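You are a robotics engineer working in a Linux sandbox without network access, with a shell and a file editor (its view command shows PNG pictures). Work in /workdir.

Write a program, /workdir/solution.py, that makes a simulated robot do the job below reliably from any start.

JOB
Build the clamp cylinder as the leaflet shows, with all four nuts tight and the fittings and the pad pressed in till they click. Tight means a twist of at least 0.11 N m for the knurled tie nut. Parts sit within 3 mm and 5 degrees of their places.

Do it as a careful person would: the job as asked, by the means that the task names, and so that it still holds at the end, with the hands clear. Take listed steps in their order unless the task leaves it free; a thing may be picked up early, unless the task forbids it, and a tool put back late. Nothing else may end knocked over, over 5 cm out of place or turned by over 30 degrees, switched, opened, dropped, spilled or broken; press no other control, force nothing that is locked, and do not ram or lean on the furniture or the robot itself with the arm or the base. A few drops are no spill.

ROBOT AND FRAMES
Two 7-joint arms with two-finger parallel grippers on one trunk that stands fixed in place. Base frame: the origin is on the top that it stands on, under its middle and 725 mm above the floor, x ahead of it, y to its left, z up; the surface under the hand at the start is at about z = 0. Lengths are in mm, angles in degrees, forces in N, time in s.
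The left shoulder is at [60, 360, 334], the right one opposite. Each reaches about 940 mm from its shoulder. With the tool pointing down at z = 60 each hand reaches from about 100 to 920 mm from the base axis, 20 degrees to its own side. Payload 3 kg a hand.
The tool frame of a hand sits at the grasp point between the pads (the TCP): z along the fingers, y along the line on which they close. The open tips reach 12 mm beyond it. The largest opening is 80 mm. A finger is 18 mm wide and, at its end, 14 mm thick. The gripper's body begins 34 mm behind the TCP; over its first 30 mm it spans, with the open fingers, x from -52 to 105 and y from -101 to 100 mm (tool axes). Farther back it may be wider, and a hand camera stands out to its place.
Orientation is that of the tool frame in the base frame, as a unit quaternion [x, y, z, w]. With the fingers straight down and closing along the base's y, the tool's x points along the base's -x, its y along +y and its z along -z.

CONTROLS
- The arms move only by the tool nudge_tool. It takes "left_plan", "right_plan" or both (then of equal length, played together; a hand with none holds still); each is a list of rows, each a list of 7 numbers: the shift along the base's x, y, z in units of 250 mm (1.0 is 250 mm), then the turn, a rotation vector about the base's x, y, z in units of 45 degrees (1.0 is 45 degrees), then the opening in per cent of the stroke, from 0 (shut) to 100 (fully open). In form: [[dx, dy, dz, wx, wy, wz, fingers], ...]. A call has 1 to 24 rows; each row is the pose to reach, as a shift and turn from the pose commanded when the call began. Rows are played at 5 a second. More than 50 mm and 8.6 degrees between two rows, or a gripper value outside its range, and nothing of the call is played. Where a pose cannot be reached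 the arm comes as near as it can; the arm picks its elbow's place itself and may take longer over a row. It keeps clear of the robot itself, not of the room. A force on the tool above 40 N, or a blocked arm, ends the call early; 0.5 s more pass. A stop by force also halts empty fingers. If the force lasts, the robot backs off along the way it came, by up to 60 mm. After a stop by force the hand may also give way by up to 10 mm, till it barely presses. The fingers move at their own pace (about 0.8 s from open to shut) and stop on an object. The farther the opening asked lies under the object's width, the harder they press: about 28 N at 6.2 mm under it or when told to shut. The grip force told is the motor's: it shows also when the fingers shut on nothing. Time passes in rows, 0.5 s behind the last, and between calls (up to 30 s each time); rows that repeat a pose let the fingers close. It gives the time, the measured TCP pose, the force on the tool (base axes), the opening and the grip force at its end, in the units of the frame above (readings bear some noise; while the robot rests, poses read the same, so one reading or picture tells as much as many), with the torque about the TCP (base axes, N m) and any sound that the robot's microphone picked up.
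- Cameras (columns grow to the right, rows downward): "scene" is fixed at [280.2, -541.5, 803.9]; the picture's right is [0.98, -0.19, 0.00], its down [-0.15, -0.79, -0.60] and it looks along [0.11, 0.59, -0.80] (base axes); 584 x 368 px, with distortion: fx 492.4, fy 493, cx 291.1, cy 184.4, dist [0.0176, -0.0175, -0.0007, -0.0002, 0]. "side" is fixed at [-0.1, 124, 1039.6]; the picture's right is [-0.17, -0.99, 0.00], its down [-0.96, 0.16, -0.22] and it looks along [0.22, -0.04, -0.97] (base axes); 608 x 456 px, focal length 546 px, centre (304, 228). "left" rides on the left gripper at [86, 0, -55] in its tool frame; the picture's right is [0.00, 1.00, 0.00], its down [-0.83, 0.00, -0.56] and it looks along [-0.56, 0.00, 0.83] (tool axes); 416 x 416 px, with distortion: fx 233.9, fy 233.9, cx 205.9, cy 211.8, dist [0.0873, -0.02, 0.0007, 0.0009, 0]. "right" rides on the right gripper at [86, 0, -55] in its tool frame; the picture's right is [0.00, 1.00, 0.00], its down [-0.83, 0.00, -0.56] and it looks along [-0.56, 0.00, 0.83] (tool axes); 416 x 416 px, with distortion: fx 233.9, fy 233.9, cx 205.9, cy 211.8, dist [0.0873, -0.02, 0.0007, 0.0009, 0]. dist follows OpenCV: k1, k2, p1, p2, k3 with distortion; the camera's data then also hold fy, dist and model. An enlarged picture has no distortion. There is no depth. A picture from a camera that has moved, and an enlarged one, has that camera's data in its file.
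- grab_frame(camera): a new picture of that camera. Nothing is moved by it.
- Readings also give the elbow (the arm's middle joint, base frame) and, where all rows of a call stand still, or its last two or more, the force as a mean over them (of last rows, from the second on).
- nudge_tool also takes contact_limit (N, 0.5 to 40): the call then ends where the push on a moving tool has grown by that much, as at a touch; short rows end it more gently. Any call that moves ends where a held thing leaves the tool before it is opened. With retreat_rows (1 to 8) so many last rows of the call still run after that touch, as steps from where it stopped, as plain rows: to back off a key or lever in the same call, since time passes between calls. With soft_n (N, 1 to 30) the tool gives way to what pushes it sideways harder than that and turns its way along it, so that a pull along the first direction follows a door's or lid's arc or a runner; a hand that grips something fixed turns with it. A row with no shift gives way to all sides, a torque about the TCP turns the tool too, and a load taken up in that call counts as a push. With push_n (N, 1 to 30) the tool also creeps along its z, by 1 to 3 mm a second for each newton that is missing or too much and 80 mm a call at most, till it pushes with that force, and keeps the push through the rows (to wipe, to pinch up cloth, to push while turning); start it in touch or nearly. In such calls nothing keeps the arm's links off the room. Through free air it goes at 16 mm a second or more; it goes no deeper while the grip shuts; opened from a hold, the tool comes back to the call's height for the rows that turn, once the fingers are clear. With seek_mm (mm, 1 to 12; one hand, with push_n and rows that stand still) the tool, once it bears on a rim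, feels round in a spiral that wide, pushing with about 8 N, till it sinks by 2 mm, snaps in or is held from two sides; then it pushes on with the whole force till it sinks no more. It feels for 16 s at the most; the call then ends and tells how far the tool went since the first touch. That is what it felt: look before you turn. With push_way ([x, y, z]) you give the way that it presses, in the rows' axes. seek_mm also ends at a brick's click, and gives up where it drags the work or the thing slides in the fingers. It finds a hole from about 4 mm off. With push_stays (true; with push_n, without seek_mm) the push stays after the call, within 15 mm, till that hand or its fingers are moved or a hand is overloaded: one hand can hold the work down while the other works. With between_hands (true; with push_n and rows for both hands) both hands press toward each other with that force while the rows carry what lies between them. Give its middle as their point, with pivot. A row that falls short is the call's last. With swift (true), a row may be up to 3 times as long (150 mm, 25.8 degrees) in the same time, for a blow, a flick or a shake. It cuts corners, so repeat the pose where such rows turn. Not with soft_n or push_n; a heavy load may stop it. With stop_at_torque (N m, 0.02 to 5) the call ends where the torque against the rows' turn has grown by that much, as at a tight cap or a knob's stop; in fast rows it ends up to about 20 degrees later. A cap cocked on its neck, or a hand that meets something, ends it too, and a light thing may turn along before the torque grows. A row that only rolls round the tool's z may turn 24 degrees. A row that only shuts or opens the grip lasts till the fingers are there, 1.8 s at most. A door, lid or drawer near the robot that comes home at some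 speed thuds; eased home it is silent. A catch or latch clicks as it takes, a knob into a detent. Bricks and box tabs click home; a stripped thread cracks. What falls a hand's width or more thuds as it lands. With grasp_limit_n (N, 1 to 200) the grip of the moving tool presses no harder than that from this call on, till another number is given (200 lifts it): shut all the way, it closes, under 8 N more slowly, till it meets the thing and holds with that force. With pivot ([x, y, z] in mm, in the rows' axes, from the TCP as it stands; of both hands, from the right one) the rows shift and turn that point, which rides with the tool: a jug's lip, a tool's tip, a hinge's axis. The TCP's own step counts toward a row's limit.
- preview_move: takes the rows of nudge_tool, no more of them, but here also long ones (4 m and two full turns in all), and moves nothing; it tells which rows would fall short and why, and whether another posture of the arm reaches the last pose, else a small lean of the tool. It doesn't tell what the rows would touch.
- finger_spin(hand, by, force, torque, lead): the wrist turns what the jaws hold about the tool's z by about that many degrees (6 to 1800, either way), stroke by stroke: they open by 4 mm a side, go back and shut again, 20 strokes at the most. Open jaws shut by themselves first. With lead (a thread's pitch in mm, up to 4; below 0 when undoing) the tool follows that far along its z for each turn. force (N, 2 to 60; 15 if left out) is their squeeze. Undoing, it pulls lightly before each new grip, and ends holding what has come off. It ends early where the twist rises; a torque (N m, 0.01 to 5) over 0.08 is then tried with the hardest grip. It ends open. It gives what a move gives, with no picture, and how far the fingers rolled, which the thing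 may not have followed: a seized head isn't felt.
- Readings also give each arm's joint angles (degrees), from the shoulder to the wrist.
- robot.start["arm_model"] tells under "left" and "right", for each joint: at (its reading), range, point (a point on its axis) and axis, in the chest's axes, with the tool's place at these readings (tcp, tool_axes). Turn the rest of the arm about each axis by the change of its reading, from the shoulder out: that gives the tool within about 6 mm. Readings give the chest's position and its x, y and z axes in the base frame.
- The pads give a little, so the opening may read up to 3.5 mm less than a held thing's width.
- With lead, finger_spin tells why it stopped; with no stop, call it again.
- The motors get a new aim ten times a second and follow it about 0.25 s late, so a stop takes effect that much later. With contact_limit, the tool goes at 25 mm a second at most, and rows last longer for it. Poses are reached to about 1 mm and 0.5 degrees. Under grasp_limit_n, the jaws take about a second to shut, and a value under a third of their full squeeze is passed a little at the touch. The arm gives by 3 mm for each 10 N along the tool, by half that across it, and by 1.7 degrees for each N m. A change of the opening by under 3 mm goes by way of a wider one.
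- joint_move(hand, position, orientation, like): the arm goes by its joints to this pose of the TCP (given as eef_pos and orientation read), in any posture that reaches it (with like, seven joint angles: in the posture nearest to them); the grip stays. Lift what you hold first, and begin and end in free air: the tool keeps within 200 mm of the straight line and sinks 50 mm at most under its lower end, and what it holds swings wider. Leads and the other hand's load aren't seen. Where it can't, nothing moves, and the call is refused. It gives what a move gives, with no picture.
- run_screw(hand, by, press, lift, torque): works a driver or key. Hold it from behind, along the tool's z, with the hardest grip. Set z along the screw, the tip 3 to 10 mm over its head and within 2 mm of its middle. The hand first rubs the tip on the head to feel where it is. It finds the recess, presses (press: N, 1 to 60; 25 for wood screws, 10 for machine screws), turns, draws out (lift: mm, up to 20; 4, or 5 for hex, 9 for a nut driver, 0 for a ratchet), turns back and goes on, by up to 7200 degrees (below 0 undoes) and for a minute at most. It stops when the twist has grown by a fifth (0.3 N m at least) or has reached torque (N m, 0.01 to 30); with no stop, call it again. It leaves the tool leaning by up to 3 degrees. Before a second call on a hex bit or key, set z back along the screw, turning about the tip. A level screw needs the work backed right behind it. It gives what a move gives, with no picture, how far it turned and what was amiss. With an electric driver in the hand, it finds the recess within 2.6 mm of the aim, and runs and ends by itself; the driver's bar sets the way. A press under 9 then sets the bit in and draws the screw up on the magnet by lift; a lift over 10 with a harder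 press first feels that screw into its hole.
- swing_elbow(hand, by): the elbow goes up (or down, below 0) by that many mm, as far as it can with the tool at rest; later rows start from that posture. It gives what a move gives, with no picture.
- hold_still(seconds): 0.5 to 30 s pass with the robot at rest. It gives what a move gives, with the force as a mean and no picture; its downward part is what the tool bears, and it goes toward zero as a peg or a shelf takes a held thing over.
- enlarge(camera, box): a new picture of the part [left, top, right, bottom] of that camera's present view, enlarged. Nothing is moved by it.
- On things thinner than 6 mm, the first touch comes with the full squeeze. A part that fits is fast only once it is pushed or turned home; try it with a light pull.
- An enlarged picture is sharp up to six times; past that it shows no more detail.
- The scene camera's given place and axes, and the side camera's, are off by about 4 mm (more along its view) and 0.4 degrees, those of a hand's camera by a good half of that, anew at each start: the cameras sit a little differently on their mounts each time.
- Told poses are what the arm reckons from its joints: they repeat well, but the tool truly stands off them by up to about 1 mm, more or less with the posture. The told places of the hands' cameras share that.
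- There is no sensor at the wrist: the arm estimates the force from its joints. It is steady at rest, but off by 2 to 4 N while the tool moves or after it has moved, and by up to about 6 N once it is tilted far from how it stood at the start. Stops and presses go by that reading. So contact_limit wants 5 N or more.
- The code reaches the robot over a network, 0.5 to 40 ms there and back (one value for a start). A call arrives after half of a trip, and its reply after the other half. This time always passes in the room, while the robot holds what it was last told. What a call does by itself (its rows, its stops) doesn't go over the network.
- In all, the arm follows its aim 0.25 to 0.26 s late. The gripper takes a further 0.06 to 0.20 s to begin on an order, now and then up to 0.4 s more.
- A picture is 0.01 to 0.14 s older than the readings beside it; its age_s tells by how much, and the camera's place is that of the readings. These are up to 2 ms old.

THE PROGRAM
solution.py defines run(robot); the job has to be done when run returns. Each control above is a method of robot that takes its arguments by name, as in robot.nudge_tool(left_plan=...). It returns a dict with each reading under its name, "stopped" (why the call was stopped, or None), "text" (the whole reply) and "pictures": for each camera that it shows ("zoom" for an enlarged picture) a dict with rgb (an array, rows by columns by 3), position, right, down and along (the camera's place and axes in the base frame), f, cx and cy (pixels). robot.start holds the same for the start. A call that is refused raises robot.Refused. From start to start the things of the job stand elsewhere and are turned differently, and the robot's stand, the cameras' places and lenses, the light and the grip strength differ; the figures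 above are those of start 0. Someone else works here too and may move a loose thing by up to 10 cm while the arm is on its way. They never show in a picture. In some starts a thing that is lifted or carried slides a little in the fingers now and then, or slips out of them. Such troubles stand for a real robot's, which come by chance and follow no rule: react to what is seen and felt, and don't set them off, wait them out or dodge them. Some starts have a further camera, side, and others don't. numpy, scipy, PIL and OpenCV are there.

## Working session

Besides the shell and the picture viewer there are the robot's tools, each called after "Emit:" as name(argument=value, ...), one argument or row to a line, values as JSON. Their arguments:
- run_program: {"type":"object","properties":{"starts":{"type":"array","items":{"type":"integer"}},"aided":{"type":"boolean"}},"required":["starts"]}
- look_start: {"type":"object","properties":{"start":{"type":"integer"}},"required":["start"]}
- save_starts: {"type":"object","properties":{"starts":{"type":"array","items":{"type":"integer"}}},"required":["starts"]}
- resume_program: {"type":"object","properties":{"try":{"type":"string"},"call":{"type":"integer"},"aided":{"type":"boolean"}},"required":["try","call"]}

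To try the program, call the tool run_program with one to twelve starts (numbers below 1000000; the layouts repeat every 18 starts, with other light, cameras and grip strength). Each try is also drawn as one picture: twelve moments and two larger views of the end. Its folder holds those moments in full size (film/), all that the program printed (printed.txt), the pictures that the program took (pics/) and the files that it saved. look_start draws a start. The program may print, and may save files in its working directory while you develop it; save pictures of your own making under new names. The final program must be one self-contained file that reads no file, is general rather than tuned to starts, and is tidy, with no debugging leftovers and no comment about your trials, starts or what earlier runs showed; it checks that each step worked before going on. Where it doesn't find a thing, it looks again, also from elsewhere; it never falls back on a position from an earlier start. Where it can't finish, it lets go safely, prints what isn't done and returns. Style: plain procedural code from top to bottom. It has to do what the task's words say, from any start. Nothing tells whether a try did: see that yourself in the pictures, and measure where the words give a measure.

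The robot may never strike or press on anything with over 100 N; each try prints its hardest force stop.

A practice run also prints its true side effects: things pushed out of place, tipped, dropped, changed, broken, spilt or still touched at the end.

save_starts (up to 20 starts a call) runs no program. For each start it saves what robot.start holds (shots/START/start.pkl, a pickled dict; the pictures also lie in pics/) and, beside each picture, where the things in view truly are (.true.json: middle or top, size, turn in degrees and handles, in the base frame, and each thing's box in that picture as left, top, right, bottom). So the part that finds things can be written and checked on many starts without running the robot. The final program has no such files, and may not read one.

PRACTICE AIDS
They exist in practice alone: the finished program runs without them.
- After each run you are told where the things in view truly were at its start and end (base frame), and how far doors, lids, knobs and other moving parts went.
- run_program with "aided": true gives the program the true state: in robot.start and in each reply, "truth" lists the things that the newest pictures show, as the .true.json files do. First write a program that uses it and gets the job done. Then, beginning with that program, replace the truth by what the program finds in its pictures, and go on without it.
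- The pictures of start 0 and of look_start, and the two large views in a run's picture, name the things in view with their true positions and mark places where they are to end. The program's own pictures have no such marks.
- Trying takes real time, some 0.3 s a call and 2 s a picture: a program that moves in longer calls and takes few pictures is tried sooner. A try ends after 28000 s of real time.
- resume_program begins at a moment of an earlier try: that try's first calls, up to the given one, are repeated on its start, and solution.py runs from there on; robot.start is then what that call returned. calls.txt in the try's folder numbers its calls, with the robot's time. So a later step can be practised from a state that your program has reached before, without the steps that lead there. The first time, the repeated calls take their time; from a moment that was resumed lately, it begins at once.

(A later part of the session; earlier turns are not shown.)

```bash
cd /workdir && wc -l src/*.py dev/*.py && cat mk.sh && cat src/10_shapes.py
```

```text
   251 src/10_shapes.py
    63 src/20_robot.py
    49 src/25_arm.py
   214 src/30_vision.py
   283 src/40_finding.py
   218 src/50_moving.py
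   154 src/60_grasping.py
    59 src/62_searching.py
   164 src/65_taking.py
   470 src/70_assembly.py
    84 dev/base0.py
   505 dev/core.py
    25 dev/d0.py
    78 dev/dbg.py
    33 dev/drop.py
    22 dev/e10.py
    13 dev/e11.py
    22 dev/e12.py
    23 dev/e13.py
    29 dev/e15.py
    34 dev/e16.py
    22 dev/e17.py
    15 dev/e18.py
    25 dev/e20.py
    22 dev/e22.py
    27 dev/e24.py
    18 dev/e8.py
    17 dev/e9.py
    10 dev/ed.py
    80 dev/exp.py
    21 dev/m1.py
    38 dev/m2.py
    22 dev/m3.py
    15 dev/m4.py
    18 dev/m5.py
    61 dev/meas.py
    16 dev/mkset.py
    24 dev/p1.py
     9 dev/res.py
    12 dev/show.py
     7 dev/show2.py
    20 dev/t1.py
    32 dev/t2.py
    23 dev/t3.py
    57 dev/t4.py
    23 dev/t5.py
    16 dev/t6.py
    26 dev/t7.py
    19 dev/t8.py
    22 dev/t9.py
  3510 total
#!/bin/bash
# mk.sh [extra files]: solution.py = src + extras
cd /workdir; cat src/*.py "$@" > solution.py; python3 -c "import ast;ast.parse(open('/workdir/solution.py').read())"; wc -l solution.py
"""Builds the clamp cylinder as its leaflet shows.

Lengths are in mm, angles in degrees, forces in N. A pose is a 4 x 4 matrix in the base frame.
Parts are found by fitting their outlines to pictures of the hand cameras.
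"""
import contextlib
import itertools

import cv2
import numpy as np
from scipy.spatial.distance import cdist
from scipy.spatial.transform import Rotation


class Setback(Exception):
    """Something went amiss, and the step can be begun again."""


class NotDone(Exception):
    """A step that cannot be finished."""


# ---------------------------------------------------------------- poses

def shift(x=0.0, y=0.0, z=0.0):
    pose = np.eye(4)
    pose[:3, 3] = x, y, z
    return pose


def turn(x=0.0, y=0.0, z=0.0):
    pose = np.eye(4)
    pose[:3, :3] = cv2.Rodrigues(np.radians([x, y, z]))[0]
    return pose


def inverse(pose):
    return np.linalg.inv(pose)


def apply(pose, points):
    return np.asarray(points) @ pose[:3, :3].T + pose[:3, 3]


def displaced(pose, step):
    """The pose shifted by step[:3] and turned about its own origin by step[3:]."""
    result = turn(*step[3:]) @ pose
    result[:3, 3] = pose[:3, 3] + step[:3]
    return result


def step_between(start, end):
    spin = Rotation.from_matrix(end[:3, :3] @ start[:3, :3].T).as_rotvec(degrees=True)
    return np.r_[end[:3, 3] - start[:3, 3], spin]


def length(vector):
    return np.linalg.norm(vector, axis=-1)


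def wrapped(angle):
    return (angle + 180) % 360 - 180


def heading(pose):
    """Turn about the vertical, of a part or of the tool, taken from its y axis."""
    return np.degrees(np.arctan2(-pose[0, 1], pose[1, 1]))


def lean(pose):
    return np.degrees(np.arccos(np.clip(pose[2, 2], -1, 1)))


def pointing_down(yaw=0.0, tilt=0.0):
    """Tool orientation; a tilt above 0 raises the camera's side of the hand."""
    return turn(z=yaw) @ turn(y=180 + tilt)


# ---------------------------------------------------------------- shapes

def cylinder(radius, low, high, colour, bore=0.0, bevel=0.6, at=(0, 0)):
    return {"round": True, "middle": np.array([*at, (low + high) / 2]), "colour": colour,
            "half": np.array([radius, radius, (high - low) / 2]), "bore": bore, "bevel": bevel,
            "holes": [(0, 0, bore)] if bore else []}


def block(xs, ys, zs, colour, bevel=0.0, holes=()):
    spans = np.array([xs, ys, zs], float)
    middle = spans.mean(axis=1)
    return {"round": False, "middle": middle, "colour": colour, "bevel": bevel,
            "half": abs(spans[:, 1] - spans[:, 0]) / 2,
            "holes": [(x - middle[0], y - middle[1], r) for x, y, r in holes]}


def fitting(colour):
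    return [cylinder(7.45, 22, 31, colour, bore=2.9), cylinder(7.4, 10, 22, "metal", bevel=0.1),
            cylinder(3.9, 0, 10, "yellow")]


TIE_RODS = [(21, 21), (-21, -21), (21, -21), (-21, 21)]
PORT = 50.0
SHAPES = {
    "foot": [block((-70, 70), (-45, 45), (0, 12), "blue", 1.0),
             block((-62, -29), (-12, 12), (12, 30), "metal", 0.6, [(-PORT, 0, 4.5)]),
             block((-29, 29), (-29, 29), (12, 30), "metal", 1.2),
             cylinder(19.3, 30, 40, "metal", bevel=1.2)]
            + [cylinder(2.85, 30, 119, "metal", bevel=1.0, at=rod) for rod in TIE_RODS],
    "gasket": [cylinder(24.5, 0, 4, "red", bore=20.5)],
    "barrel": [cylinder(22.9, 0, 60, "metal", bore=20.1)],
    "piston": [cylinder(19.4, 0, 15, "yellow", bevel=1.0), cylinder(5.8, 15, 100, "metal", bevel=1.2)],
    "buffer ring": [cylinder(13.95, 0, 10, "yellow", bore=6.35)],
    "head": [block((-29, 29), (-29, 29), (4, 19.8), "metal", 0.6,
                   [(0, 0, 9.65)] + [(*rod, 3.75) for rod in TIE_RODS]),
             block((29, 62), (-12, 12), (4, 19.8), "metal", 0.6, [(PORT, 0, 4.5)]),
             cylinder(19.3, 0, 4, "metal", bore=9.65)],
    "bush": [cylinder(12.4, 12, 22, "yellow", bore=6.4), cylinder(8.9, 0, 12, "yellow", bore=6.4)],
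    "nut": [cylinder(7.7, 0, 14, "black", bore=3.2, bevel=0.9)],
    "red fitting": fitting("red"),
    "blue fitting": fitting("cyan"),
    "pad": [dict(cylinder(12.95, 0, 18, "black", bevel=1.4), socket=6.3)],
    "fitting block": [block((-70, 70), (-22, 22), (0, 20), "wood", 0.6)],
    "gasket rest": [block((-30, 30), (-30, 30), (0, 2), "metal", 0.3)]
                   + [block((side * 20, side * 26), (-12, 12), (2, 12), "metal", 0.8) for side in (-1, 1)],
    "leaflet": [block((0, 322), (-212, 212), (-160, 0), "paper")],
}
RINGS = ("gasket", "barrel", "buffer ring", "nut")
HAND_BODY = [block((-22, 22), (-101, 101), (-105, -34), "metal"), block((-52, -22), (-16, 16), (-80, -40), "metal"),
             block((-28, 28), (-90, 90), (-160, -105), "metal"), cylinder(47, -275, -105, "metal"),
             block((73, 108), (-22, 22), (-83, -50), "black"), block((22, 90), (-12, 12), (-102, -70), "black")]
POST = [cylinder(51, 0, 48, "black"), cylinder(44, 48, 90, "black"), block((-115, 79), (-26, 26), (0, 112), "black"),
        cylinder(20, 112, 800, "black")]
ARM_BASE = [block((-155, 38), (-97, 97), (0, 20), "paper"), cylinder(86, 0, 60, "paper", at=(-8, 0)),
            cylinder(76, 60, 110, "paper", at=(-5, 0)), cylinder(63, 110, 400, "paper")]
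BASE_GUARD = [cylinder(101, 0, 136, "paper"), cylinder(87, 136, 400, "paper")]
POST_GUARD = [cylinder(50, 0, 800, "black")]
FARTHEST = 735.0
WALL = [block((FARTHEST, FARTHEST + 200), (-900, 900), (0, 1000), "paper")]


def finger_shape(width):
    """Both fingers in the tool frame, as a staircase of blocks."""
    steps = [(9, -1.5, 14.5, -5, 12), (10, 8, 19, -13, -5), (10.5, 12, 29, -22, -13), (11, 10, 34, -34, -22)]
    return [block((-x, x), (side * (width / 2 + inner), side * (width / 2 + outer)), (back, front), "black", 2.0)
            for x, inner, outer, back, front in steps for side in (-1, 1)]


def moved(shape, by):
    return [dict(solid, middle=solid["middle"] + by) for solid in shape]


def corners(shape):
    signs = np.array(list(itertools.product((-1, 1), repeat=3)))
    return np.vstack([solid["middle"] + signs * solid["half"] for solid in shape])


def height_of(kind):
    return corners(SHAPES[kind])[:, 2].max()


def distance_to(shape, pose, points):
    """Signed distance from points to a shape at a pose."""
    local = (points - pose[:3, 3]) @ pose[:3, :3]
    nearest = np.full(local.shape[:-1], np.inf)
    for solid in shape:
        x, y, z = (abs(local[..., i] - solid["middle"][i]) for i in range(3))
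        if solid["round"]:
            r = np.sqrt(x * x + y * y)
            gaps = [np.maximum(r - solid["half"][0], solid["bore"] - r if solid["bore"] else -np.inf)]
        else:
            gaps = [x - solid["half"][0], y - solid["half"][1]]
        gaps = np.array(gaps + [z - solid["half"][2]])
        outside = np.sqrt((np.maximum(gaps, 0) ** 2).sum(axis=0))
        nearest = np.minimum(nearest, outside + np.minimum(gaps.max(axis=0), 0))
    return nearest


def line(start, end, spacing):
    """Edge samples: rows of a point and the edge's direction there."""
    start, way = np.asarray(start, float), np.subtract(end, start)
    count = max(2, int(length(way) / spacing))
    share = (np.arange(count)[:, None] + 0.5) / count
    return np.hstack([start + share * way, np.tile(way / length(way), (count, 1))])


def circle(x, y, z, radius, spacing):
    angle = np.linspace(0, 2 * np.pi, max(10, int(6.3 * radius / spacing)), endpoint=False)
    cos, sin = np.cos(angle), np.sin(angle)
    return np.stack([x + radius * cos, y + radius * sin, z + 0 * cos, -sin, cos, 0 * cos], axis=1)


def solid_edges(solid, eye, spacing):
    """The rims, edges and side outlines of a solid, as seen from eye."""
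    x, y, z = solid["half"] - solid["bevel"] / 2
    eye = eye - solid["middle"]
    edges = [circle(hx, hy, np.copysign(z, eye[2]), r, spacing / 1.5) for hx, hy, r in solid["holes"]]
    if "socket" in solid:
        edges.append(circle(0, 0, -z, solid["socket"], spacing))
    if solid["round"]:
        radius = solid["half"][0]
        edges += [circle(0, 0, level, x, spacing) for level in (-z, z)]
        if length(eye[:2]) > 1.5 * radius:
            spread = np.arccos(radius / length(eye[:2]))
            for angle in np.arctan2(eye[1], eye[0]) + np.array([-spread, spread]):
                at = radius * np.cos(angle), radius * np.sin(angle)
                slant = max(length(eye[:2]) / length(eye), 0.2)
                edges.append(line((*at, -z), (*at, z), spacing / slant))
    else:
        for a, b in itertools.product((-1, 1), repeat=2):
            edges += [line((-x, a * y, b * z), (x, a * y, b * z), spacing),
                      line((a * x, -y, b * z), (a * x, y, b * z), spacing),
                      line((a * x, b * y, -z), (a * x, b * y, z), 1.5 * spacing)]
    return np.vstack(edges) + np.r_[solid["middle"], 0, 0, 0]


def rim_points(shape, spacing):
    return np.vstack([solid_edges(solid, solid["middle"], spacing) for solid in shape])[:, :3]


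def on_table(kind, slant):
    """A part's pose when it is slanted from upright and just touches the table. The head keeps its lug up."""
    pose = turn(y=-slant if kind == "head" else slant)
    return shift(z=0.3 * (slant > 0) - (slant > 0) * apply(pose, rim_points(SHAPES[kind], 2))[:, 2].min()) @ pose


def resting_poses(kind):
    """The ways in which a part can rest on the table, upright first."""
    slants = {"foot": [], "fitting block": [], "gasket": [], "piston": [99.1], "bush": [74, 90, 180]}
    return [on_table(kind, slant) for slant in [0] + slants.get(kind, [90] if kind in RINGS else [90, 180])]


def in_sight(points, eye, covers):
    """Which points no cover, a pair of shape and pose, hides from eye."""
    rays = eye - points
    far = length(rays)[:, None]
    reach = np.r_[1.0, 2.0, 3.2, 4.5, 6.0, np.arange(8.0, far.max() - 30, max(3.0, far.max() / 80))]
    samples = points[:, None] + (np.minimum(reach, far - 30) / far)[..., None] * rays[:, None]
    seen = np.ones(len(points), bool)
    for shape, pose in covers:
        depth = distance_to(shape, pose, samples[seen])
        seen[seen] = (depth > np.where(reach < 7, -0.65, 0.0)).all(axis=1)
    return seen


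def outline(shape, pose, eye, covers=()):
    """Samples of the edges of a shape that show from eye, in the base frame."""
    spacing = np.clip(max(solid["half"][0] for solid in shape) / 12, 0.9, 3.0)
    edges = np.vstack([solid_edges(solid, apply(inverse(pose), eye), spacing) for solid in shape])
    edges = np.hstack([apply(pose, edges[:, :3]), edges[:, 3:] @ pose[:3, :3].T])
    return edges[in_sight(edges[:, :3], eye, [(shape, pose), *covers])]
```

```bash
cd /workdir && cat src/20_robot.py src/25_arm.py
```

```text
# ---------------------------------------------------------------- the robot

HANDS = ("left", "right")
OPEN = 80.0
STRAIGHT_ELBOW = 32.0
CAMERA = shift(85.9, 0, -54.35) @ turn(y=-34.17) @ turn(z=90)


def ask(cell, control, **arguments):
    try:
        return getattr(cell["robot"], control)(**arguments)
    except cell["robot"].Refused as refusal:
        raise Setback(f"the robot refused {control}: {refusal}") from refusal


def call(cell, control, **arguments):
    """Runs a control that moves the robot and keeps its readings."""
    reading = cell["reading"] = ask(cell, control, **arguments)
    cell["heard"] += " " + str(reading.get("heard") or "")
    return reading


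def tool_pose(cell, hand):
    pose = shift(*cell["reading"][hand + "_eef_pos"])
    pose[:3, :3] = Rotation.from_quat(cell["reading"][hand + "_orientation"]).as_matrix()
    return pose


def width(cell, hand):
    return cell["reading"][hand + "_width"]


def twist(cell, hand):
    return cell["reading"][hand + "_moment"][2]


def joints(cell, hand):
    return np.array(cell["reading"][hand + "_joint angles"])


def row(step, opening):
    step = np.r_[step, 0, 0, 0][:6]
    return [float(v) for v in (*step[:3] / 250, *step[3:] / 45, np.clip(100 * opening / OPEN, 0, 100))]


def play(cell, hand, steps, **options):
    """One call through steps that all count from the present pose; the grip stays."""
    rows = [row(step, cell["opening"][hand]) for step in steps]
    return call(cell, "nudge_tool", **{hand + "_plan": rows}, **options)


def nudge(cell, hand, step, pace=20.0, rest=0, **options):
    """A straight move by step, at most pace mm a row, with rest still rows after it."""
    step = np.r_[step, 0, 0, 0][:6]
    count = int(np.clip(np.ceil(max(length(step[:3]) / pace, length(step[3:]) / 7)), 1, 24 - rest))
    return play(cell, hand, [step * min(i + 1, count) / count for i in range(count + rest)], **options)


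def set_fingers(cell, hand, opening, rows=1, **options):
    cell["opening"][hand] = opening
    return play(cell, hand, [np.zeros(3)] * rows, **options)


def read_arm(start, hand):
    """The arm's joint axes and its tool pose at the start, in the base frame."""
    model = {key: np.array(value, float) for key, value in start["arm_model"][hand].items()}
    chest = shift(*start["chest position"])
    chest[:3, :3] = np.transpose(start["chest axes"])
    tool = shift(*model["tcp"])
    tool[:3, :3] = model["tool_axes"].T
    return {"at": model["at"], "range": model["range"], "point": apply(chest, model["point"]),
            "axis": model["axis"] @ chest[:3, :3].T / length(model["axis"])[:, None], "tool": chest @ tool}


def arm_at(arm, postures):
    """Tool poses, joint points and joint axes for rows of seven joint angles."""
    chain = np.tile(np.eye(4), (len(postures), 1, 1))
    points, axes = [], []
    for point, axis, angles in zip(arm["point"], arm["axis"], (postures - arm["at"]).T):
        points.append(chain[:, :3, :3] @ point + chain[:, :3, 3])
        axes.append(chain[:, :3, :3] @ axis)
        joint = np.tile(np.eye(4), (len(postures), 1, 1))
        joint[:, :3, :3] = Rotation.from_rotvec(angles[:, None] * axis, degrees=True).as_matrix()
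        joint[:, :3, 3] = point - joint[:, :3, :3] @ point
        chain = chain @ joint
    return chain @ arm["tool"], np.stack(points, axis=1), np.stack(axes, axis=1)


def postures_for(arm, tools):
    """Joint angles with the elbow upright for tool poses, and how many degrees each keeps from its limits."""
    tools = np.asarray(tools)
    away = tools[:, :2, 3] - 207 * tools[:, :2, 2] - arm["point"][0, :2]
    bearing = np.degrees(np.arctan2(away[:, 1], away[:, 0]))
    yaw = np.degrees(np.arctan2(-tools[:, 0, 1], tools[:, 1, 1]))
    sense = np.sign(arm["axis"][0, 2])
    postures = np.tile([0.0, 10, 0, 125, 0, 45, 0], (len(tools), 1))
    postures[:, 0], postures[:, 6] = sense * bearing, sense * (bearing - yaw)
    for _ in range(16):
        reached, points, axes = arm_at(arm, postures)
        spin = Rotation.from_matrix(tools[:, :3, :3] @ reached[:, :3, :3].transpose(0, 2, 1)).as_rotvec()
        error = np.hstack([tools[:, :3, 3] - reached[:, :3, 3], 300 * spin])
        slopes = np.concatenate([np.cross(axes, reached[:, None, :3, 3] - points), 300 * axes], axis=2)
        slopes[:, 2] = 0
        change = np.linalg.solve(slopes @ slopes.transpose(0, 2, 1) + 200 * np.eye(7), slopes @ error[..., None])[..., 0]
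        postures += np.degrees(change / np.maximum(1, 2.5 * abs(change).max(axis=1, keepdims=True)))
    middle = arm["range"].mean(axis=1)
    postures = middle + wrapped(postures - middle)
    spare = np.minimum(postures - arm["range"][:, 0], arm["range"][:, 1] - postures).min(axis=1)
    spare = np.minimum(spare, postures[:, 3] - STRAIGHT_ELBOW)
    return postures, np.where(length(error) < 1, spare, -90.0)
```

```bash
cd /workdir && cat src/30_vision.py src/40_finding.py
```

```text
# ---------------------------------------------------------------- pictures

def camera_pose(picture):
    pose = shift(*picture["position"])
    axes = np.array([picture["right"], picture["down"], picture["along"]]).T
    pose[:3, :3] = Rotation.from_matrix(axes).as_matrix()
    return pose


def take_view(cell, hand, box):
    """An enlarged picture of a hand's camera with its geometry, and what of the hand and its load covers it."""
    picture = ask(cell, "enlarge", camera=hand, box=[int(round(v)) for v in box])["pictures"]["zoom"]
    tool = camera_pose(picture) @ inverse(CAMERA)
    held = cell["held"][hand]
    return {"rgb": picture["rgb"].astype(np.float32), "f": picture["f"], "tool": tool,
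            "centre": np.array([picture["cx"], picture["cy"]]) - 0.5, "camera": tool @ cell["mount"][hand],
            "hand": [(finger_shape(width(cell, hand)) + HAND_BODY[:1], tool)],
            "load": [(SHAPES[held["kind"]], tool @ held["pose"])] if held else [],
            "table": cell["table colour"].get(hand)}


def whole_view(cell, hand, tool):
    """The hand camera's geometry at a tool pose, without a picture."""
    lens = cell["lens"][hand]
    return {"camera": tool @ cell["mount"][hand], "f": lens["f"], "rgb": lens["rgb"],
            "centre": np.array([lens["cx"], lens["cy"]])}


def look_at(cell, hand, points, margin):
    """A picture enlarged so that it shows these points with a margin round them."""
    whole = whole_view(cell, hand, tool_pose(cell, hand))
    size = np.array(whole["rgb"].shape[1::-1])
    around = np.reshape(points, (-1, 1, 3)) + margin * np.vstack([np.eye(3), -np.eye(3)])
    pixels = np.clip(project(whole, around.reshape(-1, 3)), 0, size)
    half = np.clip(np.ptp(pixels, axis=0).max() / 2, size.min() / 12, size.min() / 2)
    middle = np.clip((pixels.min(axis=0) + pixels.max(axis=0)) / 2, half, size - half)
    return take_view(cell, hand, [*middle - half, *middle + half])


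def eye_of(view):
    return view["camera"][:3, 3]


def project(view, points):
    local = (points - eye_of(view)) @ view["camera"][:3, :3]
    return view["centre"] + view["f"] * local[..., :2] / np.maximum(local[..., 2:], 1.0)


def on_level(view, pixels, height):
    """Where the rays through pixels meet a level plane."""
    flat = (np.asarray(pixels) - view["centre"]) / view["f"]
    rays = flat @ view["camera"][:3, :2].T + view["camera"][:3, 2]
    return eye_of(view) + rays * (height - eye_of(view)[2]) / np.minimum(rays[..., 2:], -0.05)


def pixels_per_mm(view, point):
    return view["f"] / max((point - eye_of(view)) @ view["camera"][:3, 2], 20.0)


def in_frame(view, pixels, margin=2):
    return ((pixels > margin) & (pixels < np.array(view["rgb"].shape[1::-1]) - 1 - margin)).all(axis=-1)


def sample(image, pixels):
    """Image values at a two-dimensional array of pixel places."""
    return cv2.remap(image, pixels.astype(np.float32), None, cv2.INTER_LINEAR, borderMode=cv2.BORDER_REPLICATE)


def blurred(view, blur):
    key = "blurred", round(blur, 1)
    if key not in view:
        view[key] = cv2.GaussianBlur(view["rgb"], (0, 0), key[1])
    return view[key]


# ---------------------------------------------------------------- fitting outlines

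ON_TABLE = (20, 20, 0, 0, 0, 20)


def edge_pixels(view, edges):
    """Where edge samples lie in the picture, and the direction across each."""
    pixels = project(view, edges[:, :3])
    along = project(view, edges[:, :3] + 0.01 * edges[:, 3:]) - pixels
    return pixels, along[:, ::-1] * [1, -1] / (length(along)[:, None] + 1e-12)


def edge_strength(view, pixels, across, blur):
    """From 0 to 1: how clearly an edge of the expected direction runs through each pixel."""
    image = blurred(view, blur)

    def change(way):
        return length(sample(image, pixels + blur * way) - sample(image, pixels - blur * way))

    excess = np.maximum(change(across) - 2 * change(across[..., ::-1] * [1, -1]) - 1.0, 0)
    return excess / (excess + 6.0) * in_frame(view, pixels)


def slide_to_edges(view, edges, reach, axes=np.eye(3)[:2]):
    """The shift along two axes, within reach, that lays the edges best on those of the picture, and its score."""
    edges = edges[::max(1, len(edges) // 120)]
    scale = pixels_per_mm(view, edges[:, :3].mean(axis=0))
    across = edge_pixels(view, edges)[1]
    pitch = max(reach / 10, 1 / scale)
    ticks = np.arange(-np.ceil(reach / pitch), np.ceil(reach / pitch) + 1) * pitch
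    shifts = np.array(list(itertools.product(ticks, ticks))) @ axes
    pixels = project(view, edges[:, :3] + shifts[:, None])
    scores = edge_strength(view, pixels, across, max(1.0, round(1.4 * pitch * scale) / 2)).mean(axis=1)
    return shifts[scores.argmax()], scores.max()


def nearest_edges(view, edges, window):
    """For each edge sample: pixels across to the clearest edge nearby, and a weight."""
    pixels, across = edge_pixels(view, edges)
    ticks = np.arange(-window - 1, window + 1.01, 0.25)
    profile = sample(blurred(view, 1.0), pixels[:, None] + ticks[:, None] * across[:, None])
    slope, ticks = length(profile[:, 8:] - profile[:, :-8]), ticks[4:-4]
    best = (slope * np.exp(-0.5 * (ticks / window) ** 2)).argmax(axis=1)
    near = np.clip(best[:, None] + np.arange(-6, 7), 0, len(ticks) - 1)
    peak = np.take_along_axis(slope, near, axis=1)
    top = peak.max(axis=1)
    mass = np.maximum(peak - 0.7 * top[:, None], 1e-9)
    usable = in_frame(view, pixels) & (best > 0) & (best < len(ticks) - 1)
    return (mass * ticks[near]).sum(axis=1) / mass.sum(axis=1), usable * np.clip((top - 4) / 25, 0, 1)


def settle_on_edges(seen, pose, freedom, windows=(6, 4, 3, 2, 2)):
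    """Moves a pose till its edges lie on those of the pictures.

    seen holds pairs of a view and edge samples that ride with the pose; freedom tells how far
    the pose may be off along and about the base axes.
    """
    freedom = np.diag(freedom) if np.ndim(freedom) == 1 else freedom
    origin, total = pose[:3, 3], np.zeros(6)
    for window in windows:
        normal, pull = np.eye(6), -total
        step = freedom @ total
        spin = turn(*step[3:])[:3, :3]
        for view, edges in seen:
            if len(edges) == 0:
                continue
            arms = (edges[:, :3] - origin) @ spin.T
            edges = np.hstack([origin + step[:3] + arms, edges[:, 3:] @ spin.T])
            miss, weight = nearest_edges(view, edges, window)
            pixels, across = edge_pixels(view, edges)
            motions = list(np.eye(3)) + [np.radians(np.cross(axis, arms)) for axis in np.eye(3)]
            slopes = np.array([((project(view, edges[:, :3] + 0.01 * motion) - pixels) * across).sum(axis=1)
                               for motion in motions]).T @ freedom * 100
            weight = 0.3 * weight / (1 + (2 * miss / window) ** 2) ** 2
            normal, pull = normal + (slopes.T * weight) @ slopes, pull + slopes.T @ (weight * miss)
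        total = total + np.linalg.solve(normal, pull)
    return displaced(pose, freedom @ total)


def edge_lengths(view, edges):
    """How many mm of line in the picture each edge sample stands for."""
    places = project(view, edges[:, :3]) / pixels_per_mm(view, edges[0, :3])
    return 1 / np.maximum((4 - cdist(places, places)) / 16, 0).sum(axis=1)


def support(view, edges):
    """From 0 to 1: how well the picture bears these edges out."""
    if len(edges) < 8:
        return 0.0
    (pixels, across), lengths = edge_pixels(view, edges), edge_lengths(view, edges)
    strength = edge_strength(view, pixels[None], across, max(1.0, 0.2 * pixels_per_mm(view, edges[0, :3])))[0]
    return float(strength @ lengths / max(in_frame(view, pixels) @ lengths, 0.7 * lengths.sum()))


def fit_shape(view, shape, pose, reach, freedom=ON_TABLE, covers=(), axes=np.eye(3)[:2]):
    """The pose near a guess at which a shape fits the picture, and the support for it."""
    edges = outline(shape, pose, eye_of(view), covers)
    if len(edges) < 8:
        return pose, 0.0
    if reach:
        pose = shift(*slide_to_edges(view, edges, reach, axes)[0]) @ pose
        edges = outline(shape, pose, eye_of(view), covers)
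    wide = np.clip(0.8 * pixels_per_mm(view, pose[:3, 3]), 3, 8)
    for windows in ((wide, wide, wide, 0.7 * wide), (0.7 * wide, 0.6 * wide, 0.5 * wide, 0.5 * wide)):
        pose = settle_on_edges([(view, edges)], pose, freedom, windows)
        edges = outline(shape, pose, eye_of(view), covers)
    return pose, support(view, edges)


def fit_in_views(views, shape, pose, freedom, covers=()):
    """The pose, very near a guess, that suits several pictures at once."""
    seen = [(view, outline(shape, pose, eye_of(view), [*view["hand"], *view["load"], *covers])) for view in views]
    return settle_on_edges(seen, pose, freedom, (8, 8, 6, 4, 3, 3))


def pad_edges(side, opening):
    """The clearest edges of one finger's pad, in the tool frame."""
    ends = [((9, 0, 10.55), (9, 7.5, 10.55)), ((9, 9.5, 9), (9, 9.45, -4)), ((9, 14.37, 8), (9, 14.37, -3)),
            ((-9, 0.5, -4.45), (-9, 7.5, -4.45)), ((8, 8.6, -4.45), (-8, 8.6, -4.45))]
    return np.vstack([line(*[(x, side * (opening / 2 + y), z) for x, y, z in pair], 0.6) for pair in ends])


def calibrate_camera(cell, hand):
    """Finds how the camera sits on the hand from where it sees the open fingers."""
    pads = [pad_edges(side, width(cell, hand)) for side in (-1, 1)]
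    views = [dict(look_at(cell, hand, apply(tool_pose(cell, hand), edges[:, :3]), 9), camera=CAMERA)
             for edges in pads]
    slides = [slide_to_edges(view, edges, 8, CAMERA[:3, :2].T)[0] for view, edges in zip(views, pads)]
    apart = 2 * pads[1][:, 1].mean()
    first = np.mean(slides, axis=0)
    ray = np.vstack(pads)[:, :3].mean(axis=0) + first - CAMERA[:3, 3]
    first += ray * (apart / (apart + slides[1][1] - slides[0][1]) - 1)
    seen = [(view, edges + np.r_[first, 0, 0, 0]) for view, edges in zip(views, pads)]
    seeming = settle_on_edges(seen, shift(*first), (3, 3, 3, 0.2, 0, 0.2), (8, 8, 6, 4, 3, 3))
    mount = inverse(seeming) @ CAMERA
    if min(support(dict(view, camera=mount), edges) for view, edges in zip(views, pads)) > 0.2:
        cell["mount"][hand] = mount


# ---------------------------------------------------------------- finding things

WELL_SEEN, CLEARLY_SEEN = 0.42, 0.52
STANDS = ("foot", "fitting block", "gasket rest")
LEAFLET_SLOPE = turn(y=-55.6)


def colour_mask(view, colour):
    """The pixels of one colour, judged against the table's. Metal shows by its edges alone."""
    tone = np.log((blurred(view, 0.8) + 4) / (view["table"] + 4))
    red, yellow, light = tone[..., 0] - tone[..., 1], tone[..., 1] - tone[..., 2], tone.mean(axis=2)
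    plain = (abs(red) < 0.2) & (abs(yellow + 0.05) < 0.27)
    if colour == "metal":
        light = cv2.GaussianBlur(light, (0, 0), max(0.7, view["f"] / 700))
        contrast = cv2.morphologyEx(light, cv2.MORPH_GRADIENT, np.ones((3 + 2 * int(view["f"] / 600),) * 2))
        return plain & (contrast > 0.11)
    return {"red": (red > 0.28) & (yellow < 0.1),
            "cyan": red < -0.33,
            "blue": yellow < -0.28,
            "yellow": yellow > 0.24,
            "wood": (red > 0.07) & (yellow > 0.05) & (yellow < 0.4),
            "black": plain & (light < np.median(light) - 0.42)}[colour]


def patches(view, colour):
    """Patches of a colour: the middle in pixels, its place at half a part's height and its radius."""
    mask = colour_mask(view, colour).astype(np.uint8)
    mask = cv2.morphologyEx(mask, cv2.MORPH_CLOSE, np.ones((5, 5) if colour in ("metal", "blue") else (3, 3)))
    found = []
    for contour in cv2.findContours(mask, cv2.RETR_LIST, cv2.CHAIN_APPROX_NONE)[0]:
        pixel, radius = cv2.minEnclosingCircle(contour)
        spot = on_level(view, pixel, 12)
        radius = (radius + 0.5) / pixels_per_mm(view, spot)
        if cv2.contourArea(contour, oriented=True) < -4 and 3.5 < radius < 130:
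            found.append((np.array(pixel), spot, radius))
    return sorted(found, key=lambda patch: -patch[2])


def kinds_like(colour, radius):
    """The parts that can show as a patch of this colour and size."""
    return [kind for kind, shape in SHAPES.items() if shape[0]["colour"] == colour and kind != "gasket rest"
            and 0.5 * shape[0]["half"].max() < radius < 1.5 * length(np.ptp(corners(shape), axis=0)) / 2 + 5]


def has_its_colour(view, kind, pose):
    """Whether a part's first solid, as far as the part itself leaves it in sight, shows in its own colour."""
    solid = SHAPES[kind][0]
    grid = np.array(list(itertools.product(np.linspace(-0.9, 0.9, 7), repeat=3)))
    points = apply(pose, solid["middle"] + grid * solid["half"])
    points = points[distance_to([solid], pose, points) < 0]
    shown = in_sight(points, eye_of(view), [(SHAPES[kind][1:], pose), *view["hand"]])
    if solid["colour"] == "metal" or shown.mean() < 0.2:
        return True
    share = sample(colour_mask(view, solid["colour"]).astype(np.float32), project(view, points[shown])[None]).mean()
    return share > (0.5 if solid["colour"] == "black" else 0.2)


def spun(pose, about, angle):
    return shift(*about) @ turn(z=angle) @ shift(*-about) @ pose


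def search_pose(view, shape, guesses, reach, covers):
    """Guesses, each slid to where it fits best, with their scores, the best first."""
    slid = []
    for pose in guesses:
        edges = outline(shape, pose, eye_of(view), covers)
        step, score = slide_to_edges(view, edges, reach) if len(edges) > 8 else (np.zeros(3), 0)
        slid.append((shift(*step) @ pose, score))
    return sorted(slid, key=lambda pair: -pair[1])


def fit_resting(view, shape, resting, pixel, covers):
    """The best pose and its support for a shape that rests in a given way with its first solid near a pixel."""
    middle = shape[0]["middle"]
    spot = on_level(view, pixel, apply(resting, middle)[2])
    pose = shift(*spot - apply(resting, middle)) @ resting
    reach = 22 if shape[0]["colour"] == "metal" else 5 + shape[0]["half"].max() / 4
    if shape[0]["round"] and abs(resting[2, 2]) > 0.9:
        guesses = search_pose(view, shape, [pose], reach, covers)
    else:
        guesses = search_pose(view, shape, [spun(pose, spot, a) for a in range(0, 360, 15)], reach, covers)[:2]
        guesses += [(spun(pose, apply(pose, middle), 180), score) for pose, score in guesses]
        for step in (5, 1.7):
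            guesses = [search_pose(view, shape, [spun(pose, apply(pose, middle), a) for a in (-step, 0, step)],
                                   reach * step / 10, covers)[0] for pose, _ in guesses]
    return max((fit_shape(view, shape, pose, 3, covers=covers) for pose, _ in guesses), key=lambda pair: pair[1])


def evidence(view, shape, pose, borne_out, covers):
    """Grows with the length of the edges that a fit explains, so that fuller explanations win."""
    return (borne_out - 0.3) * edge_lengths(view, outline(shape, pose, eye_of(view), covers)).sum()


def levels_under(cell, view, pixel):
    """The heights of the known surfaces on which a part that shows at a pixel may lie."""
    tops = [(solid["middle"][2] + solid["half"][2], solid, thing["pose"]) for thing in cell["things"]
            if thing["kind"] in STANDS for solid in shape_of(cell, thing["kind"]) if not solid["round"]]
    levels = set()
    for top, solid, pose in sorted(tops, key=lambda entry: -entry[0]):
        beyond = (abs(apply(inverse(pose), on_level(view, pixel, top + 7)) - solid["middle"]) - solid["half"])[:2].max()
        if beyond < 4:
            levels.add(top)
        if beyond < -4:
            return levels
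    return levels | {0}


def recognise(cell, view, kinds, pixel, levels):
    """The thing of one of these kinds that shows at a pixel, or None."""
    covers, fits = view["hand"] + view["load"], []
    firm = surroundings(cell, *[thing for thing in cell["things"] if thing["support"] < CLEARLY_SEEN])
    for on_side, kind, level in itertools.product((False, True), kinds, levels):
        shape = shape_of(cell, kind)
        needed = WELL_SEEN + 0.12 * (on_side and shape[0]["colour"] in ("metal", "black"))
        if on_side and any(thing["support"] > 0.66 and lean(thing["pose"]) < 45 for _, thing in fits):
            break
        for resting in resting_poses(kind):
            if (abs(resting[2, 2]) < 0.9) == on_side:
                pose, borne_out = fit_resting(view, shape, shift(z=level) @ resting, pixel, covers)
                if borne_out > needed and has_its_colour(view, kind, pose):
                    if borne_out > 0.7 or kind in STANDS or gaps(shape, [pose], firm)[0] > -3:
                        thing = {"kind": kind, "pose": pose, "support": borne_out}
                        fits.append((evidence(view, shape, pose, borne_out, covers), thing))
    return max(fits, key=lambda fit: fit[0])[1] if fits else None


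def right_way_round(view, shape, pose, covers):
    """Of the poses that a shape's first block cannot tell apart, the one that suits its second solid best."""
    square = shape[0]["half"][0] == shape[0]["half"][1]
    return max((pose @ turn(z=angle) for angle in range(0, 360, 90 if square else 180)),
               key=lambda pose: support(view, outline(shape[1:2], pose, eye_of(view), [(shape, pose), *covers])))


def check_heading(cell, hand, thing):
    """Takes a picture that shows on which side the head has its lug, or the foot its port."""
    if thing["kind"] in ("head", "foot") and abs(thing["pose"][2, 2]) > 0.9:
        view = look_at(cell, hand, thing["pose"][:3, 3] + [0, 0, 20], 80)
        thing["pose"] = right_way_round(view, shape_of(cell, thing["kind"]), thing["pose"], view["hand"] + view["load"])


def find_rest(cell, view, pixel):
    """Looks for the gasket's rest under the gasket that shows at a pixel, and tells whether it is there."""
    shape, spot = SHAPES["gasket rest"], shift(*on_level(view, pixel, height_of("gasket rest") + 2)[:2])
    covers = view["hand"] + [(SHAPES["gasket"], shift(z=height_of("gasket rest")) @ spot)]
    pose = search_pose(view, shape, [spot @ turn(z=angle) for angle in range(0, 90, 3)], 8, covers)[0][0]
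    pose, borne_out = fit_shape(view, shape, right_way_round(view, shape, pose, covers), 2, covers=covers)
    if borne_out > max([0.8 * WELL_SEEN] + [old["support"] - 0.05 for old in things_of(cell, "gasket rest")]):
        note(cell, {"kind": "gasket rest", "pose": right_way_round(view, shape, pose, covers), "support": borne_out})
    return any(length((rest["pose"] - spot)[:2, 3]) < 10 for rest in things_of(cell, "gasket rest"))


def find_leaflet(view):
    """The leaflet as a thing, from its blue panel and the lines between its panels."""
    lines = [line((x, -205, 0), (x, 205, 0), 8) for x in (0, 94, 179)]
    lines += [line((8, y, 0), (240, y, 0), 8) for y in (-208, -102, 0, 102, 208)]
    lines, panel = np.vstack(lines), apply(LEAFLET_SLOPE, [42, -153, 0])
    ground = [(42 + x, -153 + y, 0) for x in (-17, 17) for y in (-33, 33)]
    blue = colour_mask(view, "blue").astype(np.float32)
    best = {"kind": "leaflet", "pose": None, "support": 0.0}
    for pixel, _, radius in patches(view, "blue"):
        for yaw in range(-30, 31, 2) if 35 < radius < 85 else ():
            pose = shift(*on_level(view, pixel, panel[2])) @ turn(z=yaw) @ shift(*-panel) @ LEAFLET_SLOPE
            edges = np.hstack([apply(pose, lines[:, :3]), lines[:, 3:] @ pose[:3, :3].T])
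            edges = edges[in_frame(view, project(view, edges[:, :3]))]
            if len(edges) > len(lines) / 2:
                step, score = slide_to_edges(view, edges, 20)
                pose = shift(*step) @ pose
                if score > best["support"] and sample(blue, project(view, apply(pose, ground))[None]).min() > 0.4:
                    best.update(pose=pose, support=score)
    return best


def things_of(cell, kind):
    """The listed things of a kind, those that stand and are well seen first."""
    things = [thing for thing in cell["things"] if thing["kind"] == kind]
    return sorted(things, key=lambda thing: -thing["support"] - 0.3 * abs(thing["pose"][2, 2]))


def loose_count(cell, kind):
    """How many things of a kind are neither built in nor in a hand."""
    used = sum(part["kind"] == kind for part in [*cell["built"], *cell["held"].values()] if part)
    return (len(TIE_RODS) if kind == "nut" else 1) - used


def is_missing(cell, kind):
    return len(things_of(cell, kind)) < loose_count(cell, kind)


def forget(cell, thing):
    cell["things"] = [other for other in cell["things"] if other is not thing]
    cell["last seen"][thing["kind"]] = thing["pose"][:3, 3]


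def note(cell, thing):
    """Lists a thing. Of the large ones only the newest is kept, and nothing that would lie inside it."""
    if thing["kind"] in ("leaflet", *STANDS):
        cell["things"] = [other for other in cell["things"] if other["kind"] != thing["kind"]
                          and distance_to(SHAPES[thing["kind"]], thing["pose"], other["pose"][:3, 3] + [0, 0, 5]) > -4]
    for kind, spot in cell["mistaken"]:
        thing["support"] -= 0.1 * (kind == thing["kind"] and length(spot - thing["pose"][:3, 3]) < 25)
    cell["things"] = cell["things"] + [thing]


def shape_of(cell, kind):
    """A kind's shape; that of the foot takes in the parts built onto it."""
    built = cell["built"] if kind == "foot" else []
    return SHAPES[kind] + [solid for part in built for solid in moved(SHAPES[part["kind"]], part["at"])]


def surroundings(cell, *left_out):
    """Pairs of shape and pose for all that stands on or by the table, the robot's post first."""
    bases = [(ARM_BASE, shift(*arm["point"][0, :2])) for arm in cell["arm"].values()]
    things = [thing for thing in cell["things"] if all(thing is not other for other in left_out)]
    return [(POST, shift()), (WALL, shift())] + bases + [(shape_of(cell, thing["kind"]), thing["pose"]) for thing in things]


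def accounted_for(cell, view, spot, colour, on_stands):
    """Whether the ray to a patch meets the hand or something known. With on_stands, these count by their colour only."""
    stands = [thing for thing in cell["things"] if on_stands and thing["kind"] in STANDS]
    known = [([solid for solid in shape_of(cell, thing["kind"]) if solid["colour"] == colour], thing["pose"])
             for thing in stands] + view["hand"] + view["load"] + surroundings(cell, *stands)
    ray = spot + np.linspace(-0.03, 0.9, 200)[:, None] * (eye_of(view) - spot)
    return any(distance_to([dict(solid, bore=0) for solid in shape], pose, ray).min() < 4 for shape, pose in known)


def still_there(cell, view, thing):
    """False if the picture shows the thing's place well, but not the thing."""
    shape, pose = shape_of(cell, thing["kind"]), thing["pose"]
    covers = view["hand"] + view["load"] + view["other arm"] + surroundings(cell, thing)
    edges = outline(shape, pose, eye_of(view))
    points = edges[::len(edges) // 40 + 1, :3]
    if not in_frame(view, project(view, points)).all() or in_sight(points, eye_of(view), covers).mean() < 0.9:
        return True
    coloured, score = has_its_colour(view, thing["kind"], pose), slide_to_edges(view, edges, 4)[1]
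    if shape[0]["colour"] != "metal" and shape[0]["half"][0] < 20:
        return score > (0.15 if coloured else 0.5)
    return score > 0.27


def examine(cell, hand, spot, kinds):
    """Takes a closer look at a patch and lists what it finds there."""
    size = max(length(corners(SHAPES[kind]) - SHAPES[kind][0]["middle"]).max() for kind in kinds)
    view = look_at(cell, hand, spot, 14 + 1.1 * size)
    pixel = project(view, spot)
    on_rest = "gasket" in kinds and find_rest(cell, view, pixel)
    thing = recognise(cell, view, kinds, pixel, [height_of("gasket rest")] if on_rest else levels_under(cell, view, pixel))
    if thing:
        check_heading(cell, hand, thing)
        note(cell, thing)


def scan(cell, hand, near=None, wanted=None):
    """Brings the list of things up to date with what a hand's camera sees, or with that near one spot.

    A wanted kind is looked for on top of other things too.
    """
    whole = take_view(cell, hand, [0, 0, *cell["lens"][hand]["rgb"].shape[1::-1]])
    whole["other arm"] = arm_obstacles(cell, other_hand(hand), joints(cell, other_hand(hand)))
    if whole["table"] is None:
        whole["table"] = cell["table colour"][hand] = np.median(whole["rgb"][:240].reshape(-1, 3), axis=0)
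    if near is None:
        leaflet = find_leaflet(whole)
        if leaflet["support"] > max([0.36] + [old["support"] - 0.05 for old in things_of(cell, "leaflet")]):
            note(cell, leaflet)

    def matters(spot):
        within = length(spot[:2] - eye_of(whole)[:2]) < 1.5 * eye_of(whole)[2] and 0 < spot[0] < FARTHEST - 20
        return within and (near is None or length(spot[:2] - near[:2]) < 140)

    for thing in cell["things"]:
        if thing["kind"] not in ("leaflet", "gasket rest") and matters(thing["pose"][:3, 3]):
            if not still_there(cell, whole, thing):
                forget(cell, thing)
    for colour in ("blue", "wood", "red", "cyan", "yellow", "metal", "black"):
        for pixel, spot, radius in patches(whole, colour):
            kinds = [kind for kind in kinds_like(colour, radius) if loose_count(cell, kind)]
            if kinds and matters(spot):
                if not accounted_for(cell, whole, spot, colour, False):
                    examine(cell, hand, spot, kinds)
                elif wanted in kinds and not accounted_for(cell, whole, spot, colour, True):
                    examine(cell, hand, spot, [wanted])
```

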